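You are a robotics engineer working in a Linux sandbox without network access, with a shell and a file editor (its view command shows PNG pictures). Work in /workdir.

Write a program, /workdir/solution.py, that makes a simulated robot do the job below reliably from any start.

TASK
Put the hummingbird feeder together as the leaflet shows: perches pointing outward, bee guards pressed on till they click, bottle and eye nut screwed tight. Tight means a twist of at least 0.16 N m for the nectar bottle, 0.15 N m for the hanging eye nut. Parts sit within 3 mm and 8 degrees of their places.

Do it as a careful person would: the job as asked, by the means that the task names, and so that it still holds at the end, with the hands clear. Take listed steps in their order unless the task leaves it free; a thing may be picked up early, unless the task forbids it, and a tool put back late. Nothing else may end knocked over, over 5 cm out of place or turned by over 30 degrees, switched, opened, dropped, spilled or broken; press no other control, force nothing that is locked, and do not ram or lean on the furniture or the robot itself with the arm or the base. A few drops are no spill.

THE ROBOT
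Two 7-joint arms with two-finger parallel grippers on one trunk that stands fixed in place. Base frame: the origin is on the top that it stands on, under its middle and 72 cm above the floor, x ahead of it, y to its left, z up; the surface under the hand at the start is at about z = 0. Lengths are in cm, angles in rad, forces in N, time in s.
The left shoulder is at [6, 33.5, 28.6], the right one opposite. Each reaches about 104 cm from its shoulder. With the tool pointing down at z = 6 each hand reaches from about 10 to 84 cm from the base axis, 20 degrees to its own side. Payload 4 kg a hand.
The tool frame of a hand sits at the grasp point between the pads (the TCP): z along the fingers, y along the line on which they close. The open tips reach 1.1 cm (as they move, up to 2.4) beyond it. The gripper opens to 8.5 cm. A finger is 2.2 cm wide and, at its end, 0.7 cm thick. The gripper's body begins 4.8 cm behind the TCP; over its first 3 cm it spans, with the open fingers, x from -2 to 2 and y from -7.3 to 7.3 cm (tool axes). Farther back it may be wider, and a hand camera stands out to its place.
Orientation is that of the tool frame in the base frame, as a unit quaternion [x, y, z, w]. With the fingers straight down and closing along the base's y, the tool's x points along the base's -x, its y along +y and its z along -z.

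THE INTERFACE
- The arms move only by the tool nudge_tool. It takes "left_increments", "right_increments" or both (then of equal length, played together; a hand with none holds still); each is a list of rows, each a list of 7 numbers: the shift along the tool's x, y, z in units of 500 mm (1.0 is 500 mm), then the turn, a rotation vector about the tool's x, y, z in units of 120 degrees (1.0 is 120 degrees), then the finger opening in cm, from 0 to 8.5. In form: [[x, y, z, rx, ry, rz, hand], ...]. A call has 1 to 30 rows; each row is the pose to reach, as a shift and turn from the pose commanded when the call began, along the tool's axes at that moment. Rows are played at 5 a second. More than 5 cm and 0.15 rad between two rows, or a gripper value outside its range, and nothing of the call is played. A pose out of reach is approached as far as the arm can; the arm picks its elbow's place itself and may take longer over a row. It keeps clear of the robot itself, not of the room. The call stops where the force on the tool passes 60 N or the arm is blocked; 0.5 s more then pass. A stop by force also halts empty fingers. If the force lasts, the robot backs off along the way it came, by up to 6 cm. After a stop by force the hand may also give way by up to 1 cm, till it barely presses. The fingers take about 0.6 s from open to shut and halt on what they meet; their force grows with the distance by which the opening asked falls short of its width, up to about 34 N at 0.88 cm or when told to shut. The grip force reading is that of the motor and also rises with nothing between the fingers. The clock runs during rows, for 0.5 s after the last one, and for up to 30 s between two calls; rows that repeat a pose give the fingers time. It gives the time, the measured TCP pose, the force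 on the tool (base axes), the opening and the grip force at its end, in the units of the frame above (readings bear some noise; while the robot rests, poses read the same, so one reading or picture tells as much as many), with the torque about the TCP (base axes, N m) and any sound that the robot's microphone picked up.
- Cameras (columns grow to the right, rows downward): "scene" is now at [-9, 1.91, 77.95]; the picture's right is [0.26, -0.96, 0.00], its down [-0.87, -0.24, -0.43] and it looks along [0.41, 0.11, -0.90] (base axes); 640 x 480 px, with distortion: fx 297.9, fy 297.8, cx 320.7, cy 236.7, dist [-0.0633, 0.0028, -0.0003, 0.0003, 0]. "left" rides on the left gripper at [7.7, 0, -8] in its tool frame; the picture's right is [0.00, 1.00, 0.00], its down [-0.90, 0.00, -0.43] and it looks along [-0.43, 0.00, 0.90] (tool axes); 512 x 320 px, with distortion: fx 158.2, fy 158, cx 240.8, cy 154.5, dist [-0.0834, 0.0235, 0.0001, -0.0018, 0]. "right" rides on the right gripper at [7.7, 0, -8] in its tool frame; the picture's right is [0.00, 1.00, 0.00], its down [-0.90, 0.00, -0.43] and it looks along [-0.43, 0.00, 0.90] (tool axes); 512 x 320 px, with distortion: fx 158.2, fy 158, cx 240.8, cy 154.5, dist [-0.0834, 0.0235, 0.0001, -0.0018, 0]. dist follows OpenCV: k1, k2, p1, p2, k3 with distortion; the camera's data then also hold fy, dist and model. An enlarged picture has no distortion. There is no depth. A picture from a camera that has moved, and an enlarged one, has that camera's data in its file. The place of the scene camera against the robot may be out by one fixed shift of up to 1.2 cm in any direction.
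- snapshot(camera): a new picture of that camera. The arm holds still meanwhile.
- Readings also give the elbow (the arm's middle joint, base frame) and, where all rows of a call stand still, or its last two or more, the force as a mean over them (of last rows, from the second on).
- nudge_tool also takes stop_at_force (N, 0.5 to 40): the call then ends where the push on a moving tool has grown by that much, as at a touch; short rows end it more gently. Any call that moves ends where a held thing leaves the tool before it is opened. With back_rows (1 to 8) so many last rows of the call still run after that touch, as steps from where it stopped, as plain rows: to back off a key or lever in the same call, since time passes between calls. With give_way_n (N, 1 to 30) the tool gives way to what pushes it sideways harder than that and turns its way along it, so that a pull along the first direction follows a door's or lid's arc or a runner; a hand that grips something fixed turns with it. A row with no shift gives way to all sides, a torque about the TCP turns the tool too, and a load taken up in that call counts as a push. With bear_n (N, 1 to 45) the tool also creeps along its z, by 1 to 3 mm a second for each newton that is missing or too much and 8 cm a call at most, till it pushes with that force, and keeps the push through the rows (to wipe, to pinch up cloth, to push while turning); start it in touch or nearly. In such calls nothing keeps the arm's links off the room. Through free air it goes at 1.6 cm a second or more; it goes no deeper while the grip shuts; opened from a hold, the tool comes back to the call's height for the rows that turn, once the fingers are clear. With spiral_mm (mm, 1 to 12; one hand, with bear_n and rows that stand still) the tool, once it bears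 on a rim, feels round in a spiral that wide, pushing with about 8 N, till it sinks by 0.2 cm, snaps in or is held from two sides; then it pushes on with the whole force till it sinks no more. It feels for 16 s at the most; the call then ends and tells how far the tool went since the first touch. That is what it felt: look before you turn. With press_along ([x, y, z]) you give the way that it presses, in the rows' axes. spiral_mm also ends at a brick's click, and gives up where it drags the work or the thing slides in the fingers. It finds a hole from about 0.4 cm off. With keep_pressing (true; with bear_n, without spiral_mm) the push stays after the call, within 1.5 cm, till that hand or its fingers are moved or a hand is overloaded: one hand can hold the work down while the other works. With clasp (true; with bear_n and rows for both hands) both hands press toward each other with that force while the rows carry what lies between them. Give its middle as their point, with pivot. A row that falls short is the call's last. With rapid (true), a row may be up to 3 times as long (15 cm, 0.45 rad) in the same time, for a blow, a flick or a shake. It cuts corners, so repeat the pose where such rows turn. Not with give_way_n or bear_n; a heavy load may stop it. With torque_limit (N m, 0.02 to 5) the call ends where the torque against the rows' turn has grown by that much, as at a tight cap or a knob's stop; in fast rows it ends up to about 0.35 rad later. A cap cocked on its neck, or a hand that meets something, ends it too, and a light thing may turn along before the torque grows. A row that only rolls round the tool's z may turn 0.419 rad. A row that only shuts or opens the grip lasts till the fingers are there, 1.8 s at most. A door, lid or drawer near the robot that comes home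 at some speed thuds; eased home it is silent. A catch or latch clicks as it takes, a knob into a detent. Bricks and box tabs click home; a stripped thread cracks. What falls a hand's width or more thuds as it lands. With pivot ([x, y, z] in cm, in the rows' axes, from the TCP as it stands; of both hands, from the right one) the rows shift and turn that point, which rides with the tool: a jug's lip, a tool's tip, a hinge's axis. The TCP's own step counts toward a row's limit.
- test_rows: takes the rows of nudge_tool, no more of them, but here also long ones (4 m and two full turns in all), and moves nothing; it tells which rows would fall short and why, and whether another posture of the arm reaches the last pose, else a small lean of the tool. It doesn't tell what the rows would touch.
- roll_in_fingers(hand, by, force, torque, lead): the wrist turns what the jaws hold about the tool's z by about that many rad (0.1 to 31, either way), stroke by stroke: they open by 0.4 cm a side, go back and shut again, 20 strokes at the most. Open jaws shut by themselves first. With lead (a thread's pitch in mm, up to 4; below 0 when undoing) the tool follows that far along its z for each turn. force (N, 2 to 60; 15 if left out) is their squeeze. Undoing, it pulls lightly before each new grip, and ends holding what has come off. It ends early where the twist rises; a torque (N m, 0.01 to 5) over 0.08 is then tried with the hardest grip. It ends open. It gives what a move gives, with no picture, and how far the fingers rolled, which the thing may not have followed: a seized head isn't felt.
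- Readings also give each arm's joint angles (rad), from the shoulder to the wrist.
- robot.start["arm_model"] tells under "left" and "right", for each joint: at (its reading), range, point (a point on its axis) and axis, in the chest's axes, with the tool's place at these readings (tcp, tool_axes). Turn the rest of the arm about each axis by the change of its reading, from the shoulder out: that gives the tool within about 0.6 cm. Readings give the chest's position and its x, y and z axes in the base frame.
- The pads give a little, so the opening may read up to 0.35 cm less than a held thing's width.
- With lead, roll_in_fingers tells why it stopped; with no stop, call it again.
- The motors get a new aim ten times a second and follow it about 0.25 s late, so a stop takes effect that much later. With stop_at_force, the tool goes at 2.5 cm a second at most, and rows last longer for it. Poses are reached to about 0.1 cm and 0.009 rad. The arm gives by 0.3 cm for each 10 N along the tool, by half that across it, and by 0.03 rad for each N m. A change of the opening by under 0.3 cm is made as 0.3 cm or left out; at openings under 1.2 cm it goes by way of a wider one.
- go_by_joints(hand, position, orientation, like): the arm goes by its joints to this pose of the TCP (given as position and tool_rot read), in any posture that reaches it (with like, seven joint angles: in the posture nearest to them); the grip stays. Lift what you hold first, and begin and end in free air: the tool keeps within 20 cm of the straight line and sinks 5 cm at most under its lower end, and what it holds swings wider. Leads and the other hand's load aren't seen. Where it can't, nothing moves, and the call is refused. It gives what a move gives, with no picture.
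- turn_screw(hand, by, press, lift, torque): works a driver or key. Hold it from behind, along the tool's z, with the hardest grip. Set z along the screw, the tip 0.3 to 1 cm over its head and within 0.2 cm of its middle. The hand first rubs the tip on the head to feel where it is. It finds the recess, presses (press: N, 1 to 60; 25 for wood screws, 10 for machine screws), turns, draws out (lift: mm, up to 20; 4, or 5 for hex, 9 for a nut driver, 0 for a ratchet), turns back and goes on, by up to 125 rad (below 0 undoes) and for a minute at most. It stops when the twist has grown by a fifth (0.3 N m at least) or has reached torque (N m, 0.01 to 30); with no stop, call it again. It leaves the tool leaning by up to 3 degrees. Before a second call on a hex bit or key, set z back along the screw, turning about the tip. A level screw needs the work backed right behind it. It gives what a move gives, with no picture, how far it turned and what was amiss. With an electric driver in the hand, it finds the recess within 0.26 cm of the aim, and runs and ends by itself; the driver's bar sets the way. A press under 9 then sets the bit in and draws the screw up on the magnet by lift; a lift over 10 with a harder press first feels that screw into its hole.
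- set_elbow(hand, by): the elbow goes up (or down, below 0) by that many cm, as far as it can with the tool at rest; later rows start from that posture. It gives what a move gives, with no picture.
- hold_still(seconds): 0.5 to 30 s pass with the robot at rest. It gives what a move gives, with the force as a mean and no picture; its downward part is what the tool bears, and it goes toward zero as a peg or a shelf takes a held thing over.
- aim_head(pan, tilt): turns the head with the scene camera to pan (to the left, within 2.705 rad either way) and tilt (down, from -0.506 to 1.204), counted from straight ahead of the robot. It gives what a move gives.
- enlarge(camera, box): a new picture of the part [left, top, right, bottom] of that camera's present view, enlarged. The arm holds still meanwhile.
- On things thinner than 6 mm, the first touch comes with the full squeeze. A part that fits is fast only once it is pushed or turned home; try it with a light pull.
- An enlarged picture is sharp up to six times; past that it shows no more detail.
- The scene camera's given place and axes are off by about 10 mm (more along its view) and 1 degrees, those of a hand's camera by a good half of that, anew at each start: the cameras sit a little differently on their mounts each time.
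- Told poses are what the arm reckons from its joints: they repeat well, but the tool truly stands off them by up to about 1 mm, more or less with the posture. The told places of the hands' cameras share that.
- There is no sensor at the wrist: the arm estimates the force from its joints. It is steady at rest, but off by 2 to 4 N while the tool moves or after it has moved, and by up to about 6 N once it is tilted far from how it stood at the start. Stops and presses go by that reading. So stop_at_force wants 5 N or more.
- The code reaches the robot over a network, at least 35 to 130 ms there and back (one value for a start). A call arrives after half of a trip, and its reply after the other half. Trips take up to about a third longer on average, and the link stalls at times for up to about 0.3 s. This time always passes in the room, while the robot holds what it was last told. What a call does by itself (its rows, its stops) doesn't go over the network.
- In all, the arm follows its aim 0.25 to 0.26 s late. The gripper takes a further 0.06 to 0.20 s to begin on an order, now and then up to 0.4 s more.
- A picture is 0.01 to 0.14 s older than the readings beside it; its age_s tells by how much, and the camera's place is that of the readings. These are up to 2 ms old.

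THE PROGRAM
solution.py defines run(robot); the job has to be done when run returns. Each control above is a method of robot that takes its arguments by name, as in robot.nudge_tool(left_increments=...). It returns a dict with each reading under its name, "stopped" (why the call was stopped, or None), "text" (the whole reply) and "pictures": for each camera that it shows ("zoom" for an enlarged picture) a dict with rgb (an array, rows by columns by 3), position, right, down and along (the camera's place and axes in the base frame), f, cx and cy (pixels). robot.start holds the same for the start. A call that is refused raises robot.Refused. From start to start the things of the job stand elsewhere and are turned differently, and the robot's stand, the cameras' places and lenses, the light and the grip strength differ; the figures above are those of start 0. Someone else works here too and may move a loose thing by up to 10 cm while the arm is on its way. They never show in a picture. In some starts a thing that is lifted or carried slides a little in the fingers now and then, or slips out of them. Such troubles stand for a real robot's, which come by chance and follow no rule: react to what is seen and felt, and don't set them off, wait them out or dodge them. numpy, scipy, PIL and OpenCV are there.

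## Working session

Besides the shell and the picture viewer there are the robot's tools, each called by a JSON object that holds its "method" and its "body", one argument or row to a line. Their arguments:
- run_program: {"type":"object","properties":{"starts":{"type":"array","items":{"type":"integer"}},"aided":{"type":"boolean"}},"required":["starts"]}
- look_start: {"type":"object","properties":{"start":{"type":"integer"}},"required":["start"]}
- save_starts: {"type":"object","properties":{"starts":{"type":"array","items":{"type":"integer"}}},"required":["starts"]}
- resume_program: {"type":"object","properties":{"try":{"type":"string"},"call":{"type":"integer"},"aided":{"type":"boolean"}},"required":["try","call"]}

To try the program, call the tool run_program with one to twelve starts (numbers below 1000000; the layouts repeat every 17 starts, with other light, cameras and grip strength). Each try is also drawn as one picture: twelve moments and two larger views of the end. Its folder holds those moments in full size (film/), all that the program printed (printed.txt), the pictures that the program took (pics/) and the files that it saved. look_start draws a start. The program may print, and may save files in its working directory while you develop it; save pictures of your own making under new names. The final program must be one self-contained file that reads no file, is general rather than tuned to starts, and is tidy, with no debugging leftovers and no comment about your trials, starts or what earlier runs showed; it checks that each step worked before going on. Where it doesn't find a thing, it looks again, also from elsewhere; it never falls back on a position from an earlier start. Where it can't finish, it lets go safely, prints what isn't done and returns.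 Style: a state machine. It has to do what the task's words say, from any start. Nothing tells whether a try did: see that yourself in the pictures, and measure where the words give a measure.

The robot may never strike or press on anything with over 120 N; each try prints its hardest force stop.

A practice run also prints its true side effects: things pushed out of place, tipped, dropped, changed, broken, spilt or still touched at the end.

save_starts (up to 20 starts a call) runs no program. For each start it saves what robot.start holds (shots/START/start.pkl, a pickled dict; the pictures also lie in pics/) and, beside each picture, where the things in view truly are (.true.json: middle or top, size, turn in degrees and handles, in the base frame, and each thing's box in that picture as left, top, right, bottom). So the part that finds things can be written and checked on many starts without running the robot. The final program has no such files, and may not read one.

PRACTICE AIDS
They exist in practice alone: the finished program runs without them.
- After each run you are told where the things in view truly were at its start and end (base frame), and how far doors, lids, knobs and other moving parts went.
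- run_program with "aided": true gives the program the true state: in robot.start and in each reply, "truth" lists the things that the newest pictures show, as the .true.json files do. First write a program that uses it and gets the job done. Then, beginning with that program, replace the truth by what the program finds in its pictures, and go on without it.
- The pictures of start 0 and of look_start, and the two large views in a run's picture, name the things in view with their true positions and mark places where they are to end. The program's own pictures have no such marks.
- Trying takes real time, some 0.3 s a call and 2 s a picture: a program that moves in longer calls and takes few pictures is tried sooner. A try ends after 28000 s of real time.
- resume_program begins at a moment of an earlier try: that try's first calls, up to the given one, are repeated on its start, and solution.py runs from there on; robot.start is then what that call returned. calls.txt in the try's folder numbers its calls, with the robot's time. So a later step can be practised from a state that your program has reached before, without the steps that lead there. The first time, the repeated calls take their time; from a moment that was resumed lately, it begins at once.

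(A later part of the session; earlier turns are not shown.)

```bash
cd /workdir && cat src/i_plan.py
```

```text
# ---------------------------------------------------------------- planning

LIFT, SWEEP, MARGIN = 6.0, 6.0, 2.0
GAPS = (0.3, 0.55, 0.9)
JOINT_WEIGHTS = np.array([1, 1, 1, 1, 1, 1, 0.35])


class Grasps:
    """Ways to hold a part, from records of a tool pose in its frame, a quality, a width, exactness and a family."""

    def __init__(self, records):
        self.tools, self.quality, self.widths, self.exact, self.families = map(np.array, zip(*records))
        slant = angle(carry(self.tools, CAMERA[None])[:, 0], Z)
        self.blindness = np.maximum(np.abs(slant - 32 * DEG) - 15 * DEG, 0)
        marks = np.array([[(x, y * (width / 2 + 1.05), tip_reach(width)) for x in (-1.1, 1.1) for y in (-1, 1)]
                          + [(0, 0, -11.6), (-4, 0, -10.8), (8.4, 0, -9.6)] for width in self.widths])
        self.marks = np.float32(marks @ np.swapaxes(self.tools[:, :3, :3], 1, 2) + self.tools[:, None, :3, 3])

    def screen(self, chain, poses, floor, index):
        """For part poses and grasps: whether the arm may reach with the hand above a floor, and the tool's lean."""
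        tools = self.tools[index]
        heights = np.float32(poses[:, 2, :3]) @ self.marks[index].reshape(-1, 3).T
        heights = (heights.reshape(len(poses), len(index), 7) - np.float32([0, 0, 0, 0, 4.6, 2.2, 2.5])).min(axis=2)
        reached = chain.within_reach(carry(poses, tools[:, :3, 3] - chain.hand * tools[:, :3, 2]))
        lean = np.arccos(np.clip(-poses[:, 2, :3] @ tools[:, :3, 2].T, -1, 1))
        return reached & (heights + poses[:, 2, 3:] > floor + 0.16), lean


def clear_of(kind, tools, width):
    """Which tool poses, given in a part's frame, leave the opened hand clear of it."""
    balls = moved_balls(tools, hand_balls(round(width + 2 * GAPS[0], 1))).reshape(-1, 4)
    room = Thing(kind, np.eye(4)).distance(balls[:, :3], balls[:, 3] + 0.2) - balls[:, 3]
    return room.reshape(len(tools), -1).min(axis=1) > 0.1


@functools.lru_cache(None)
def proper_grasps(kind):
    """The grasps in which the pads cover the places of one of a kind's grips."""
    sides, depths = (values.reshape(-1, 1) for values in np.meshgrid(
        np.arange(-0.9, 1.0, 0.3), (-0.1, 0.15, 0.3, 0.45, 0.6, 0.8, 1.1, 1.5, 2.0)))
    records = []
    for family, (grip, roll) in enumerate(itertools.product(kind.grips, np.arange(36) * 10 * DEG)):
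        across = unit(cross(grip.axis, Z if abs(grip.axis[2]) < 0.99 else X))
        centre = frame(np.column_stack([across, grip.axis, cross(across, grip.axis)]), grip.places.mean(axis=0))
        centre, tip = centre @ turn(Y * roll), tip_reach(grip.width)
        tools = centre @ np.array([shift(side, 0, depth - tip) for side, depth in np.hstack([sides, depths])])
        places, cloud = carry(inverse(centre), grip.places), carry(inverse(centre), kind.solid.cloud)
        inside = np.minimum(1.1 - np.abs(places[:, 0] - sides), depths - places[:, 2])
        quality = (0.8 * ramp(inside, -0.1, 0.25) + 0.2 * ramp(inside, 0.25, 0.9)).mean(axis=1)
        wider = cloud[np.abs(cloud[:, 1]) > grip.width / 2 + 0.12]
        astray = ((np.abs(wider[:, 0] - sides) < 1.2) & (np.abs(wider[:, 2] - depths + 1.9) < 2)).any(axis=1)
        sound = clear_of(kind, tools, grip.width) & ~astray & (quality > 0.3) & (depths[:, 0] > grip.depth)
        records += [(tools[k], quality[k], grip.width, grip.exact, family) for k in np.flatnonzero(sound)]
    return Grasps(records)


def rough_grasps(part):
    """The grasps that close level on whatever of a part, as it lies, comes between the pads."""
    cloud, records = part.cloud, []
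    tips = thinned(cloud, part.solid.radius / 3) * (1, 1, 0) + Z * (max(cloud[:, 2].min(), 0) + 0.17)
    attitudes = itertools.product(np.arange(24) * PI / 12, np.arange(-72, 73, 12) * DEG)
    for family, (azimuth, lean) in enumerate(attitudes):
        for tip, back in itertools.product(thinned(tips, part.solid.radius / 3), (0, 0.4)):
            tool = shift(tip + Z * 1.1 * abs(np.sin(lean))) @ pointing(azimuth, lean) @ shift(0, 0, -back)
            x, y, z = carry(inverse(tool), cloud).T
            margin = np.minimum(1.1 - np.abs(x), -z)[(np.abs(x) < 1.2) & (np.abs(z + 1.9) < 2)]
            y = y[(np.abs(x) < 1.2) & (np.abs(z + 1.9) < 2)]
            if len(y) and 0.4 < np.ptp(y) < OPEN - 2:
                width = round(np.ptp(y), 1)
                grip = min(margin[y < y.min() + 0.1].max(), margin[y > y.max() - 0.1].max())
                tool = inverse(part.pose) @ tool @ shift(0, y.min() + width / 2, -tip_reach(width))
                if grip > 0.1 and clear_of(part.kind, tool[None], width)[0]:
                    records.append((tool, min(grip / 0.6, 1.0), width, False, family))
    return Grasps(records)


class Goal:
    """Poses, any of which would do for a part; with `step`, they are seats on the feeder."""

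    def __init__(self, poses, step=None, costs=0.0):
        self.poses, self.step, self.costs = np.array(poses), step, costs + np.zeros(len(poses))
        self.floor = self.poses[0, 2, 3] if step else 0.0
        self.lean = step.lean if step else PI / 2

    def way_up(self, tool, kind):
        """The corners of the way from the tool's pose at the goal to where it hovers before."""
        if not self.step:
            return [shift(Z * LIFT) @ tool]
        above = shift(Z * (self.step.entry + 3)) @ tool
        return [above, shift(1.5 * Z - unit(tool[:3, 0] * (1, 1, 0)) * min(kind.girth + 1, 8)) @ above]


class Visit:
    """A call of the hand at a tool pose, with its postures backed off empty and raised with the part."""

    def __init__(self, tool, opening, backed, raised):
        self.tool, self.opening, self.backed, self.raised = tool, opening, backed, raised


class Plan:
    """How an arm takes a part to a goal. In a rough grasp the part may turn as the fingers shut."""

    def __init__(self, arm, grasp, width, goal, pick, place, rough=False):
        self.arm, self.grasp, self.width, self.rough = arm, grasp, width, rough
        self.goal, self.pick, self.place = goal, pick, place
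        self.end = place.tool @ inverse(grasp)


def effort(chain, q, reference):
    """The cost of postures: the way there, and how awkward they are."""
    way, wrist = np.abs(q - reference) * JOINT_WEIGHTS, q[..., 5]
    return (way.max(axis=-1) + way.mean(axis=-1) + np.abs(q[..., 2]) + 0.3 * np.abs(q[..., 4])
            + 1.0 * (wrist * reference[5] < 0) + 1.2 * (wrist < 0) + 3 * np.maximum(0.3 - np.abs(wrist), 0)
            + 4 * np.maximum(0.3 - chain.slack(q), 0))


def legs(a, b):
    """The corners of a joint move, in which the wrist passes through straight while the other joints rest."""
    if a[5] * b[5] >= 0:
        return [a, b]
    straight = a + (b - a) * a[5] / (a[5] - b[5])
    return [a, *(np.r_[straight[:5], np.clip(end[5], -0.3, 0.3), straight[6]] for end in (a, b)), b]


class Pilot:
    """Plans the arms' motions among the things, and moves them through free air."""

    def __init__(self, body, world):
        self.body, self.world, self.random = body, world, np.random.default_rng(0)
        self.misses = 0

    def room(self, arm, q, opening, load=(), skip=(), limit=0.5, other=None, floor=1.0):
        """The clearance of an arm's postures; `load` holds balls in the tool frame."""
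        tools, points, _ = arm.chain.forward(q)
        hand = moved_balls(tools, np.vstack([hand_balls(round(opening, 1)), *load]))
        links, mate = link_balls(points), arm.other.balls(arm.other.home if other is None else other)
        upper = links[:, :7]
        folded = norm(hand[:, :, None, :3] - upper[:, None, :, :3]) - hand[:, :, None, 3] - upper[:, None, :, 3]
        lower = np.hstack([hand, links[:, 7:]])
        sheets = [(sheet.distance(links[..., :3], 10 + limit) - links[..., 3]).min(axis=1) - 2.5
                  for sheet in self.world.of(LEAFLET)]
        return np.min([self.world.clearance(lower, np.vstack([self.body.trunk, mate]), skip, limit, floor),
                       self.world.clearance(upper, np.vstack([MAST, arm.other.column, mate]), skip, limit),
                       folded.min(axis=(1, 2)), *sheets], axis=0)

    def choose_homes(self):
        """Turns the arms' parking postures away from the wall as far as needed."""
        for arm in self.body.arms:
            homes = PARK + np.outer((0, 0.15, -0.15, 0.3, -0.3, 0.45, -0.45), np.eye(7)[0])
            rooms = [self.room(arm, home + np.outer(np.arange(-2, 4), np.eye(7)[6]), OPEN, limit=MARGIN).min()
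                     for home in homes]
            arm.home = homes[np.argmax(rooms)]

    def escapes(self, arm, q):
        """A posture, and some others above and behind it."""
        tool, result = arm.chain.forward(q)[0], [q]
        for height, back in ((7, 0), (0, 12), (14, 5), (30, 0)):
            path, able = arm.chain.follow(q, between(tool, shift(Z * height) @ tool @ shift(0, 0, -back), 3.5))
            result.append(path[-1] if able else q - np.eye(7)[1] * (height + back / 3) / 70)
        return result

    def detours(self, arm, start, goal):
        """Postures by way of which the arm might get round obstacles, and what each costs extra."""
        folded = [PARK, (0, -0.5, 0, 1.9, 0, 1.5, 0), (0, -0.75, 0, 2.2, 0, 1.1, 0), (0, -0.8, 0, 1.5, 0, 1.5, 0)]
        scatter = np.random.default_rng(self.misses).normal(0, 0.4, (24, 7))
        stances = np.vstack([folded, (start + goal) / 4 + PARK / 2 + scatter])
        q = np.repeat(stances, 3, axis=0)
        along = np.clip(np.linspace(start, goal, 3), arm.chain.low + 0.15, arm.chain.high - 0.15)
        q[:, [0, 6]] = np.tile(along[:, [0, 6]], (len(stances), 1))
        able = (arm.chain.slack(q) > 0.1) & (np.abs(q[:, 5]) > 0.3)
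        return q[able], (np.arange(len(q)) >= 3 * len(folded))[able] * 1.5

    def route(self, arm, start, goal, opening, load=(), skip=(), other=None):
        """A short list of postures that leads to a goal by straight and free joint moves, if there is any."""
        def room(q):
            return self.room(arm, q, opening, load, skip, MARGIN + 0.1, other, floor=0.28)

        def free(q):
            away = cdist(arm.chain.forward(q)[0][:, :3, 3], tips)
            need = (np.maximum(tight, 0) - 0.25 + 0.13 * np.maximum(away - 4, 0)
                    + np.minimum(tight + 0.5 * np.maximum(away - 2, 0), 0))
            return room(q) >= np.minimum(need.min(axis=1), MARGIN)

        @functools.lru_cache(None)
        def passable(first, second):
            corners = legs(nodes[first], nodes[second])
            q = np.vstack([np.linspace(a, b, int(np.abs(b - a).max() / 0.025) + 2)
                           for a, b in zip(corners, corners[1:])])
            return free(q[::8]).all() and free(q).all()

        ends = np.array([start, goal])
        tight, tips = room(ends), arm.chain.forward(ends)[0][:, :3, 3]
        far, extra = self.detours(arm, start, goal)
        able = free(far)
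        nodes = np.vstack([*self.escapes(arm, start), *self.escapes(arm, goal), far[able]])
        extra = np.r_[np.zeros(10), extra[able]] + bool(load) * arm.chain.forward(nodes)[0][:, 2, 3] / 60
        costs = (0.3 + (np.abs(nodes[:, None] - nodes) * JOINT_WEIGHTS).max(axis=-1)
                 + (nodes[:, None, 5] * nodes[:, 5] < 0) + extra)
        for _ in range(250):
            chain, before = [5], dijkstra(costs, indices=0, return_predecessors=True)[1]
            while chain[0] > 0:
                chain.insert(0, before[chain[0]])
            if chain[0] < 0:
                break
            blocked = next((pair for pair in zip(chain, chain[1:]) if not passable(*pair)), None)
            if not blocked:
                return [start] + [q for a, b in zip(chain, chain[1:]) for q in legs(nodes[a], nodes[b])[1:]]
            costs[blocked] = costs[blocked[::-1]] = np.inf
        return None

    def pieces(self, arm, a, b):
        """Splits a joint move until the tool keeps near the straight line of each piece."""
        tips = arm.chain.forward(np.linspace(a, b, 9))[0][:, :3, 3]
        if norm(tips - np.linspace(tips[0], tips[-1], 9)).max() < 13 and tips[:, 2].min() > tips[[0, -1], 2].min() - 3:
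            return [b]
        return self.pieces(arm, a, (a + b) / 2) + self.pieces(arm, (a + b) / 2, b)

    def travel(self, arm, goal):
        """Takes an arm to a posture; tells whether there was a way."""
        for _ in range(3):
            route = self.route(arm, arm.q, goal, arm.width, arm.cargo, other=arm.other.q)
            if route is None:
                break
            for q in [q for a, b in zip(route, route[1:]) for q in self.pieces(arm, a, b)]:
                stopped = np.abs(arm.q - q).max() > 0.005 and arm.swing_to(q)["stopped"]
                if stopped or arm.lost_load:
                    raise Trouble(f"the {arm.name} arm was stopped on its way: {stopped}")
                if not arm.is_at(q):
                    break
            else:
                return True
        return np.less(gap(arm.pose, arm.chain.forward(goal)[0]), (0.6, 0.05)).all()

    def reach(self, arm, goal):
        """Takes an arm to a posture, by way of its parking place if need be."""
        if not (self.travel(arm, goal) or self.travel(arm, arm.parking(goal)) and self.travel(arm, goal)):
            self.misses += 1
            raise Trouble(f"the {arm.name} arm finds no way to its goal")

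    def park(self, arm):
        if not arm.parked:
            self.reach(arm, arm.parking(arm.q))

    def go(self, arm, goal):
        self.park(arm.other)
        self.reach(arm, goal)

    def face(self, arm, point, earlier=(), besides=()):
        """Takes a hand's camera to a good view of a point, unlike the earlier camera poses; tells if it did."""
        self.park(arm.other)
        sight = np.array([-np.sin(12 * DEG), 0, np.cos(12 * DEG)])
        choices = list(itertools.product((24, 31, 40, 52), np.arange(12) * PI / 6,
                                         np.array([-62, -48, -35, -12, 10, 30]) * DEG))
        tools = np.array([shift(point) @ pointing(azimuth, lean) @ shift(-distance * sight - arm.mount[:3, 3])
                          for distance, azimuth, lean in choices])
        distance, _, lean = np.transpose(choices)
        cameras = tools @ arm.mount
        cost = (distance - 24) / 8 + np.abs(np.abs(lean + 12 * DEG) - 23 * DEG) * 2
        for camera in earlier:
            cost += 2 * np.exp(-(angle(cameras[:, :3, 0], camera[:3, 0]) / 1.2) ** 2)
            cost += 2 * np.exp(-(angle(cameras[:, :3, 3] - point, camera[:3, 3] - point) / 0.4) ** 2)
        line = point + unit(cameras[:, None, :3, 3] - point) * np.r_[2.5:10:1.0, 10:24:2.0][:, None]
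        cost += 3 * (self.world.clearance(as_balls(line, 0.5), self.body.trunk, besides) < 0)
        for spot in point + 0.9 * np.array([X, -X, Y, -Y]):
            cost += 2 * hidden(shift(spot), cameras[:, :3, 3] - spot, shapes(self.world.all_but(*besides)))
        index, q = arm.chain.postures(tools, (0.0, 0.6, -0.6))
        order = np.argsort(cost[index] + 0.6 * effort(arm.chain, q, arm.q))
        free = (k for batch in np.array_split(order, len(order) // 20 + 1) if len(batch)
                for k in batch[self.room(arm, q[batch], arm.width, arm.cargo, limit=3) > 2.5])
        return any(self.travel(arm, q[k]) for k in itertools.islice(free, 6))

    def leeway(self, arm, q, axis, opening, skip):
        """How far the tool can turn from a posture about an upright axis: counter-clockwise and clockwise."""
        tool, spans = arm.chain.forward(q)[0], []
        for way in (Z, -Z):
            path = arm.chain.follow(q, [turn_about(way * a, axis) @ tool for a in np.arange(1, 36) * 0.15])[0]
            free = ((self.room(arm, path, opening, skip=skip) > -0.05) & (arm.chain.slack(path) > 0.03)
                    & (np.abs(path[:, 6]) < 2.75))
            spans.append(0.15 * np.cumprod(free).sum())
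        return spans

    def stand_over(self, arms, tools, opening, skip, rise, turning=0.0):
        """Takes a hand to a height over one of the tool poses, with room for turning; returns the arm and that pose."""
        for arm in arms:
            index, q = arm.chain.postures(tools, (0.0, 0.45, -0.45))
            raised, able = arm.chain.follow(q, [shift(Z * rise * share) @ np.array(tools)[index]
                                                for share in (0.3, 0.6, 1)])
            for k in np.argsort(effort(arm.chain, q, arm.q) + 0.5 * bool(turning) * arm.chain.sense[6] * q[:, 6])[:12]:
                if (able[k] and self.room(arm, np.vstack([q[k], raised[:, k]]), opening, skip=skip).min() > -0.05
                        and (not turning or sum(self.leeway(arm, q[k], tools[0][:3, 3], opening, skip)) > turning)):
                    arm.grip(opening)
                    self.go(arm, raised[-1, k])
                    return arm, tools[index[k]]
        raise Trouble("no hand can stand over the feeder")

    def widest_gaps(self, tools, widths, skip):
        """For each tool pose the widest free gap between pad and part, or 0 if there is none."""
        gaps, index = np.zeros(len(tools)), np.arange(len(tools))
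        for gap in GAPS:
            if len(index):
                balls = np.array([moved_balls(tools[k], hand_balls(round(widths[k] + 2 * gap, 1))) for k in index])
                index = index[self.world.clearance(balls, self.body.trunk, skip, 0.1) > 0]
                gaps[index] = gap
        return gaps

    def visit(self, arm, tool, width, gap, load, way_up, skip, reference):
        """The best visit to a tool pose, if there is any."""
        chain, opening = arm.chain, max(width + 2 * gap, 1.3)
        q = chain.postures([tool])[1]
        if not len(q):
            return None
        backed, able = chain.follow(q, between(tool, tool @ shift(0, 0, -BACK), 1.25))
        raised, fit_to = chain.follow(q, [pose for a, b in zip([tool, *way_up], way_up)
                                          for pose in between(a, b, 1.25)])
        for k in np.argsort(effort(chain, q, reference)):
            if (able[k] and fit_to[k]
                    and self.room(arm, np.vstack([q[k], backed[:, k]]), opening, skip=skip).min() > -0.05
                    and self.room(arm, raised[:, k], width, skip=skip).min() > -0.05
                    and self.room(arm, raised[-3:, k], width, [load], skip).min() > 0):
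                return Visit(tool, opening, backed[-1, k], raised[-1, k])
        return None

    def placing(self, arm, kind, grasp, width, goal, skip, reference):
        """The best visit that takes a part in a given grasp to a goal, if there is any."""
        tools = goal.poses @ grasp
        lean = angle(tools[:, :3, 2], -Z)
        able = (lean < goal.lean) & arm.chain.within_reach(tools[:, :3, 3] - arm.chain.hand * tools[:, :3, 2])
        able &= moved_balls(tools, finger_balls(width))[..., 2].min(axis=1) > goal.floor + 0.45
        cost = 0.6 * lean ** 3 + goal.costs + 0.03 * angle(tools[:, :3, 0], arm.chain.forward(reference)[0][:3, 0])
        tools = tools[able][np.argsort(cost[able])[:32]]
        gaps, load = self.widest_gaps(tools, np.full(len(tools), width), skip), moved_balls(inverse(grasp), kind.balls)
        visits = (self.visit(arm, tools[k], width, gaps[k], load, goal.way_up(tools[k], kind), skip, reference)
                  for k in np.flatnonzero(gaps)[:5])
        return next(filter(None, visits), None)

    def transfer(self, arm, part, goal, skip=(), rough=None):
        """A plan for an arm to take a part to a goal in a proper grasp, or in a rough one, if there is any."""
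        kind, start, skip = part.kind, part.pose, (part, *skip)
        rolls = not rough and kind.period < FIFTH and abs(start[2, 2]) < 0.95
        grasps, spin = rough or proper_grasps(kind), turn(Z * np.arctan2(start[2, 1], start[2, 0]) * rolls)
        index = np.flatnonzero(grasps.exact | (goal.step is None))
        able, lean = grasps.screen(arm.chain, (start @ spin)[None], max(part.cloud[:, 2].min(), -0.05), index)
        index = index[able[0]]
        score = grasps.quality[index] + 0.1 * grasps.exact[index] - 0.1 * lean[able] - 0.4 * lean[able] ** 3
        score -= grasps.blindness[index] * bool(goal.step)
        able, lean = grasps.screen(arm.chain, goal.poses @ spin, goal.floor, index)
        picks = start @ spin @ grasps.tools[index]
        score += np.where(able & (lean < goal.lean), -0.1 * lean - 0.6 * lean ** 3 - goal.costs[:, None],
                          -np.inf).max(axis=0)
        score -= 0.02 * angle(picks[:, :3, 0], arm.pose[:3, 0])
        widths, families, failures = grasps.widths[index], grasps.families[index], collections.Counter()
        score += self.random.uniform(0, min(0.02 + 0.12 * part.failures, 0.6), grasps.families.max() + 1)[families]
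        order = np.argsort(-score)[:min(np.isfinite(score).sum(), 3000)]
        for batch in np.array_split(order, len(order) // 150 + 1):
            gaps = self.widest_gaps(picks[batch], widths[batch], skip)
            for k, gap in sorted(zip(batch, gaps), key=lambda pair: -score[pair[0]] - 0.3 * pair[1]):
                if not gap or failures[families[k]] >= 10 or len(failures) > 40 or failures["route"] > 5:
                    continue
                grasp = spin @ grasps.tools[index[k]]
                load = moved_balls(inverse(grasp), kind.balls)
                pick = self.visit(arm, picks[k], widths[k], gap, load, [shift(Z * LIFT) @ picks[k]], skip, arm.q)
                place = pick and self.placing(arm, kind, grasp, widths[k], goal, skip, pick.raised)
                if (place and self.route(arm, arm.parking(pick.backed), pick.backed, pick.opening, skip=skip[1:])
                        and self.route(arm, pick.raised, place.raised, widths[k], [load], skip)):
                    return Plan(arm, grasp, widths[k], goal, pick, place, bool(rough))
                failures[families[k]] += 10 if place else 2 if pick else 5
                failures["route"] += bool(place)
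        return None

    def in_the_way(self, plan, part):
        """The loose things that a plan would touch."""
        balls = np.vstack([moved_balls(visit.tool @ shift(0, 0, -back), hand_balls(round(visit.opening, 1)))
                           for visit in (plan.pick, plan.place) for back in (0, BACK)]
                          + [moved_balls(plan.end, part.kind.balls)])
        return [thing for thing in self.world.loose if thing is not part
                and (thing.distance(balls[:, :3], balls[:, 3] + 1) - balls[:, 3]).min() < thing.doubt]

    def sweep_costs(self, part):
        """For directions to push a part in: what it would run into, and how cramped it would lie then."""
        world, points = self.world, thinned(part.cloud, part.solid.radius / 6) + 0.25 * Z
        others = neighbours(world.all_but(part), part.middle, SWEEP + 4)
        for azimuth in np.arange(16) * PI / 8:
            moves = np.outer(np.arange(0.5, SWEEP + 0.1, 0.5), turn(Z * azimuth)[:3, 0])
            path, end = (moves[:, None] + points).reshape(-1, 3), part.middle + moves[-1]
            if on_table(world.table, end, 6):
                jam = sum(np.mean(other.distance(path, 0.3) < 0.15) for other in others)
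                room = world.clearance(as_balls(end[None, None], 0), self.body.trunk, [part], 6, floor=99)[0]
                yield azimuth, 12 * jam - 0.06 * room

    def sweeps(self, part):
        """Strokes that would push a part into the open, the best first: the tool's pose and the direction."""
        cloud, hand, strokes = part.cloud - part.middle, hand_balls(0), []
        bottom, top = cloud[:, 2].min(), cloud[:, 2].max()
        attitudes = list(itertools.product(np.arange(8) * PI / 4, np.array([0, -25, 25]) * DEG))
        for (azimuth, cost), (spin, lean) in itertools.product(self.sweep_costs(part), attitudes):
            way, attitude = turn(Z * azimuth)[:3, 0], pointing(azimuth + spin, lean)
            balls = moved_balls(attitude, hand)
            lows, fronts = balls[:, 2] - balls[:, 3], balls[:, :3] @ way + balls[:, 3]
            for share in np.arange(0.15, 0.8, 0.1):
                rise = bottom + share * (top - bottom) - lows.min()
                back = fronts[lows + rise < top].max() - (cloud @ way).min() + 0.15
                strokes.append((cost + share + 0.4 * abs(lean) + 0.3 * abs(wrap(spin - PI / 2, PI)),
                                shift(part.middle + rise * Z - back * way) @ attitude, way))
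        strokes.sort(key=lambda stroke: stroke[0])
        for _, tool, way in strokes[:len(strokes) // 2]:
            poses = np.array([shift(way * length) @ tool for length in np.arange(0, SWEEP + 0.1, 0.5)])
            if all(self.world.clearance(moved_balls(some, hand), self.body.trunk, [part], 0.1).min() > -0.03
                   for some in (poses[:1], poses[1:])):
                yield tool, way

    def clear_spots(self, arm, part, count=2):
        """Places on the table with room all round, where this arm and, if possible, the other one can work."""
        spots = grid((35, 0), 66, 3)
        spots = spots[on_table(self.world.table, spots, 10)
                      & (norm(spots - self.world.basin.middle) > 19 + part.solid.radius)]
        balls = np.column_stack([spots[:, :2], np.full(len(spots), 13.0), np.zeros(len(spots))])
        room = np.min([ball_room(balls, self.body.trunk, 20) - 5]
                      + [thing.distance(spots, 20.0) - 6 * (thing.kind is LEAFLET)
                         for thing in self.world.all_but(part)]
                      + [norm(spots - spot) + 1 for _, spot in self.world.hints], axis=0) - part.solid.radius
        strain = [np.maximum(np.abs(norm(spots[:, :2] - one.chain.shoulder[:2]) - 50) - 10, 0)
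                  for one in (arm, arm.other)]
        cost = (0.3 * strain[0] + 0.1 * strain[1] + 0.03 * norm(spots - self.world.basin.middle)
                + 0.5 * np.maximum(10 - room, 0) + 50 * (room < 2.5) + self.random.uniform(0, 0.5, len(spots)))
        chosen = []
        for _ in range(count):
            chosen.append(spots[cost.argmin()])
            cost[norm(spots - chosen[-1]) < 9] = np.inf
        return chosen

    def resting_places(self, arm, part):
        """Goals that lay a part in a clear spot: in its handiest rest, tipped from that more and more, or as it is.

        Turning it over brings the hand's camera underneath, so that it has to be let go a little higher.
        """
        kind, spots = part.kind, self.clear_spots(arm, part)
        over = [(kind.drops[-1], (2.7, 3.4))] if kind.drops and part.pose[2, 2] < -0.5 else []
        as_it_is = [kind.at_rest(part.pose)[0]], (0, 0.7)
        for lies, heights in (*((lies, (0, 0.7)) for lies in kind.drops), *over, as_it_is):
            lies = [kind.lowered(shift(-carry(lie, kind.solid.middle)) @ lie) for lie in lies]
            poses = [shift(spot) @ turn(Z * yaw) @ lie
                     for spot in spots for yaw in np.arange(8) * PI / 4 for lie in lies]
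            yield Goal([shift(Z * height) @ pose for height in heights for pose in poses],
                       costs=np.repeat([0, 0.35], len(poses)))

    def set_aside(self, arms, part, skip=(), rough=False):
        """A plan that lays a part in a clear spot: the handiest way up, or as it is if it is hard to grip."""
        ranks = list(zip(*(self.resting_places(arm, part) for arm in arms)))
        if rough or self.world.is_aboard(part):
            ranks = ranks[-1:]
        grasps = rough and rough_grasps(part)
        tries = [(arm, goal) for rank in ranks for arm, goal in zip(arms, rank)]
        return next(filter(None, (self.transfer(arm, part, goal, skip, grasps) for arm, goal in tries)), None)
```

```bash
cd /workdir && cat src/h_world.py; cat build.py; cat off.py
```

```text
# ---------------------------------------------------------------- what is known about the table

CEILING = 105.0
FURNITURE = (LEAFLET, RACK, STAND)


def ball_room(balls, obstacles, limit):
    """For each ball its clearance from a set of balls, up to a limit."""
    centres, radii = balls[:, :3], balls[:, 3]
    outside = norm(np.clip(obstacles[:, :3], centres.min(axis=0), centres.max(axis=0)) - obstacles[:, :3])
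    near = obstacles[outside < obstacles[:, 3] + radii.max() + limit]
    return (cdist(centres, near[:, :3]) - near[:, 3]).min(axis=1, initial=np.inf) - radii


def lies_over(upper, lower):
    """How many points of one thing lie straight above points of another."""
    above, below = upper.cloud, lower.cloud
    distance, nearest = cKDTree(below[:, :2]).query(above[:, :2], distance_upper_bound=0.6 * lower.kind.spacing)
    hit = np.isfinite(distance)
    return np.sum(above[hit, 2] > below[nearest[hit], 2] + 0.1) * upper.kind.spacing ** 2


class World:
    """The table, the feeder as far as it is built, and the other things."""

    def __init__(self, trunk):
        self.trunk, self.table, self.wall, self.feeder, self.things = trunk, None, np.inf, [], []
        self.hints, self.cells, self.visits = [], np.zeros((0, 3)), np.zeros(0)

    @property
    def basin(self):
        return self.feeder[0]

    @property
    def loose(self):
        return [thing for thing in self.things if thing.kind in PARTS]

    def all_but(self, *things):
        return [thing for thing in (*self.feeder, *self.things) if thing not in things]

    def is_aboard(self, thing):
        """Whether a loose thing lies on the feeder."""
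        return norm((thing.middle - self.basin.middle)[:2]) < COVER.girth

    def move_feeder(self, motion):
        displace(self.feeder + [thing for thing in self.loose if self.is_aboard(thing)], motion)

    def of(self, kind):
        return [thing for thing in self.things if thing.kind is kind]

    def set_table(self, table, leaflet, shoulders):
        """Takes the table with its y axis toward the wall, which is behind the leaflet."""
        if table.pose[:3, 1] @ leaflet.pose[:3, 0] < 0:
            table.pose = table.pose @ turn(Z * PI)
        self.table = table
        self.wall = max(TABLE_SIZE[1] / 2 - 1.5, carry(inverse(table.pose), shoulders)[:, 1].max() + 8.5)
        self.things = [leaflet] + [thing for thing in self.things if thing.kind is not LEAFLET]

    def chart(self):
        """Divides the free part of the table into cells, to keep count of where the cameras have looked."""
        cells = grid(self.table.middle, 76, 4) + 0.5 * Z
        cells = cells[on_table(self.table, cells, 2) & (ball_room(as_balls(cells, 0), self.trunk, 1) > -1)]
        self.cells = cells[np.min([sheet.distance(cells, 2.0) for sheet in self.of(LEAFLET)], axis=0) > 1]
        self.visits = np.zeros(len(self.cells))

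    def least_seen(self):
        """The middle of the stretch of table that the cameras have seen least of; it then counts as tried."""
        closeness = np.exp(-(cdist(self.cells, self.cells) / 11) ** 2)
        spot = self.cells[np.argmax(closeness @ 0.1 ** self.visits)]
        self.visits[norm(self.cells - spot) < 9] += 0.4
        return spot

    def clearance(self, balls, obstacles, skip=(), limit=0.5, floor=1.0):
        """The least clearance of each set of balls from the room, the things and some other balls.

        Height above the table counts with the weight `floor`.
        """
        flat = balls.reshape(-1, 4)
        centres, radii = flat[:, :3], flat[:, 3]
        room = np.minimum(floor * (centres[:, 2] - radii - 0.1) + radii, CEILING - centres[:, 2])
        if self.table:
            local = carry(inverse(self.table.pose), centres)
            beyond = (np.abs(local[:, :2]) - TABLE_SIZE / 2).max(axis=1)
            room = np.minimum(room, np.maximum(20 - beyond, centres[:, 2] - 33))
            ahead = self.wall - local[:, 1] - radii
            room = np.minimum(room, np.maximum(6 * ahead, ahead) + radii)
        room = np.minimum(room - radii, ball_room(flat, obstacles, limit))
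        low, high = centres.min(axis=0), centres.max(axis=0)
        for thing in self.all_but(*skip):
            reach = radii + thing.doubt + limit
            if norm(np.clip(thing.middle, low, high) - thing.middle) < thing.solid.radius + reach.max():
                room = np.minimum(room, thing.distance(centres, reach) - radii - thing.doubt)
        return np.minimum(room.reshape(balls.shape[:-1]).min(axis=-1), limit)

    def riders(self, part):
        """The loose things that would be lifted with a part."""
        return [thing for thing in neighbours(self.loose, part.middle, part.solid.radius)
                if thing is not part and lies_over(thing, part) > max(0.4, lies_over(part, thing))]

    def in_sight(self, view, points, besides=None):
        """Which points a view shows."""
        points = np.atleast_2d(points)
        solids = [*shapes(self.all_but(besides)), *view.screens]
        return view.open_to(points) & ~hidden(view.pose, view.local(points), solids)

    def shows(self, view, thing):
        """Whether a view should show most of a thing."""
        return self.in_sight(view, thing.cloud[::len(thing.solid.cloud) // 30], thing).mean() > 0.6

    def track(self, view, thing, reach=0.5):
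        """Refits a thing close to its known pose; tells whether it is still there."""
        others = neighbours(self.all_but(thing), thing.middle, thing.solid.radius + 8)
        near = view.around(thing.middle, thing.solid.radius + reach + 1, 60 / thing.solid.radius + 10)
        trial = Thing(thing.kind, thing.pose)
        slide(near, trial, reach, others)
        fit([trial.expect(SNUG)], [near], reaches_for(near, trial, 0.12), others)
        trial.score = rate(near, trial, others)
        if trial.score > 0.8 * GOOD:
            thing.pose, thing.score, thing.doubt = trial.pose, trial.score, doubt_in(view, thing)
        return trial.score > 0.8 * GOOD

    def observe(self, view, kinds=BY_SIZE):
        """Brings what is known about the things up to date with a view."""
        if len(self.cells):
            seen, close = self.in_sight(view, self.cells), norm(self.cells - view.pose[:3, 3]) < 45
            self.visits = self.visits + 0.6 * (seen & close) if view.screens else np.maximum(self.visits, seen)
        stale = [thing for thing in self.things if thing.kind in kinds and self.shows(view, thing)
                 and (thing.doubt > 0.3 or filled(view, thing, self.all_but(thing)) < 0.5)]
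        self.things = [thing for thing in self.things if thing not in stale]
        self.hints = [(kind, spot) for kind, spot in self.hints
                      if kind not in kinds or not self.in_sight(view, spot)[0]]
        for kind in kinds:
            for old in [thing for thing in stale if thing.kind is kind]:
                guesses = [old.pose] if kind in FURNITURE or old.doubt < 0.5 else []
                new = recognise(view, kind, old.middle, old.doubt + 0.4, self.all_but(), guesses, 3)
                if new and new.score > GOOD and not clashes(new, self.all_but()):
                    old.pose, old.score, old.doubt = new.pose, new.score, doubt_in(view, new)
                    self.things.append(old)
                elif kind in FURNITURE:
                    self.things.append(old)
            if sum(thing.kind is kind for thing in self.feeder) < kind.count:
                found, odd = discover(view, kind, self.all_but(), self.table)
                self.hints += [(kind, spot) for spot in odd]
                self.admit(view, kind, [thing for thing in found if self.is_possible(thing)])

    def is_possible(self, thing):
        """Whether a thing would lie clear of the robot's trunk."""
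        return ball_room(moved_balls(thing.pose, thing.kind.balls), self.trunk, 1).min() > -0.8

    def admit(self, view, kind, found):
        """Adds new things of a kind, and forgets the least certain ones if there are too many."""
        for thing in found:
            thing.doubt = doubt_in(view, thing)
        known = sorted(found + self.of(kind), key=lambda thing: (thing.failures > 1, thing.doubt, -thing.score))
        room = kind.count - sum(thing.kind is kind for thing in self.feeder)
        self.things = [thing for thing in self.things if thing.kind is not kind] + known[:room]
        self.hints += [(kind, thing.middle) for thing in known[room:]]

    def refit_feeder(self, view, others, reach, spread):
        """The motion that takes the feeder to where a view shows it, and how well it fits there."""
        others = [*neighbours(self.things, self.basin.middle, 20), *others]
        trial = [Thing(thing.kind, thing.pose) for thing in self.feeder]
        outlines = [Outline(view, thing, [other for other in (*others, *trial) if other is not thing])
                    for thing in trial]
        guide = max(outlines, key=lambda outline: outline.weight.sum() * outline.thing.solid.radius ** 0.5)
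        middle = carry(guide.thing.pose, guide.points).mean(axis=0) if len(guide.points) else guide.thing.middle
        moved = view.on_level(view.project(middle) + guide.best_shift(reach * view.scale(middle))[1], middle[2])
        displace(trial, shift(moved - middle))
        trial[0].expect(spread).belief = shift(*trial[0].pose[:2, 3], 0) @ turn(Z * heading(trial[0].pose))
        fit(trial[:1], [view], reaches_for(view, guide.thing, 0.15), others, riders=trial[1:])
        keyed = [thing for thing in trial if thing.kind.period and thing.kind is not COVER]
        agreement = np.average([thing.score for thing in keyed], weights=[thing.seen + 1e-6 for thing in keyed])
        return trial[0].pose @ inverse(self.basin.pose), guide.thing.score, agreement

    def track_feeder(self, view, others=()):
        """Refits the feeder as a whole, close to its known pose; tells whether it is still there."""
        motion, score, agreement = self.refit_feeder(view, others, 0.6, FLAT)
        found = agreement > 0.37 and (score > 0.4 or len(self.feeder) > 6)
        if found:
            self.move_feeder(motion)
        return found

    def find_feeder(self, view, others=()):
        """Looks for the feeder farther afield, should it have been moved; tells whether it is found."""
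        if self.track_feeder(view, others):
            return True
        before, spots = self.basin.pose, grid(self.basin.middle, 14, 0.5)
        riders = [(thing.kind, (inverse(before) @ thing.pose).round(6)) for thing in self.feeder[1:]]
        basin = find_basin(view, spots[on_table(self.table, spots, 5)], [*self.things, *others], riders)
        if not basin or basin.score < 0.25:
            return False
        near = view.around(basin.middle, 14, 14)

        def merit(pose):
            marks = [(kind.colour, carry(pose @ seat, kind.solid.cloud[::15]))
                     for kind, seat in riders if seat[:2, 3].any()]
            return (sum(sample(near.stain(colour), near.project(points)[None]).mean() for colour, points in marks)
                    - 0.1 * gap(pose, before)[1])

        spins = np.arange(0, 120, 1 if len(riders) > 5 else 24) * PI / 60
        motion = max((basin.pose @ turn(Z * spin) for spin in spins), key=merit) @ inverse(before)
        poses = {thing: thing.pose for thing in self.all_but()}
        self.move_feeder(motion)
        if self.track_feeder(view, others):
            return True
        for thing, pose in poses.items():
            thing.pose = pose
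        return False


def doubt_in(view, thing):
    """How far off a pose may be that was found in a view."""
    return 0.9 if not view.screens else 0.5 if view.scale(thing.middle) < 14 else 0.15
"""build.py [final] [extra files...] [resume RUN CP]"""
import sys,pickle,base64,zlib
from dev import source
a=sys.argv[1:]; s=source()
if 'final' not in a:
    s+=open('tmp/devtail.py').read()
    for f in a:
        if f.endswith('.py'): s+='\n'+open(f).read()
    if 'resume' in a:
        i=a.index('resume'); n,name,b=pickle.load(open(f'runs/{a[i+1]}/log.pkl','rb'))[1][int(a[i+2])]
        s+=f'\nRESUME=({n},{name!r},{base64.b64encode(zlib.compress(b))!r})\n'; print('resume at call',n,name)
compile(s,'solution.py','exec'); open('solution.py','w').write(s); print(len(s.splitlines()),'lines')
"""Offline access to dev runs: exec(open('off.py').read())"""
from dev import *
exec(compile(source()+open('/workdir/tmp/devtail.py').read(),'/workdir/tmp/_sol.py','exec'),globals()); open('/workdir/tmp/_sol.py','w').write(source()+open('/workdir/tmp/devtail.py').read()); draw.g=globals()
D.out=sys.stdout; D.draw=False
class Run:
    def __init__(s,name):
        s.dir=glob.glob(f'/workdir/runs/{name}*')[0]; s.log,s.cps=pickle.load(open(s.dir+'/log.pkl','rb'))
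        s.calls={n:(nm,k,r) for n,nm,k,r in s.log if not isinstance(r,str)}
        s.files=sorted(glob.glob(s.dir+'/pics/*zoom.png'),key=lambda f:int(f.split('/')[-1].split('_')[0])); s.shots=[n for n,(nm,k,r) in s.calls.items() if nm=='enlarge']
    def job(s,n):
        return loads([c for c in s.cps if c[0]<n][-1][2])
    def cp(s,k): return loads(s.cps[k][2])
    def reading(s,n):
        d={}
        for m in range(max(n-4,min(s.calls)),n+1): d.update(s.calls[m][2])
        return d
    def view(s,n,job=None):
        job=job or s.job(n); nm,k,r=s.calls[n]; p=dict(r['pictures']['zoom']); f=s.files[s.shots.index(n)]
        assert abs(json.load(open(f[:-4]+'.json'))['f']-p['f'])<1,'index'
        p['rgb']=cv2.imread(f)[:,:,::-1]; job.body.reading.update(s.reading(n))
        arm=job.body.arms[HANDS.index(k['camera'])]; job.body.enlarge=lambda *a:p
        return arm.photograph(np.zeros(3),1),arm
```

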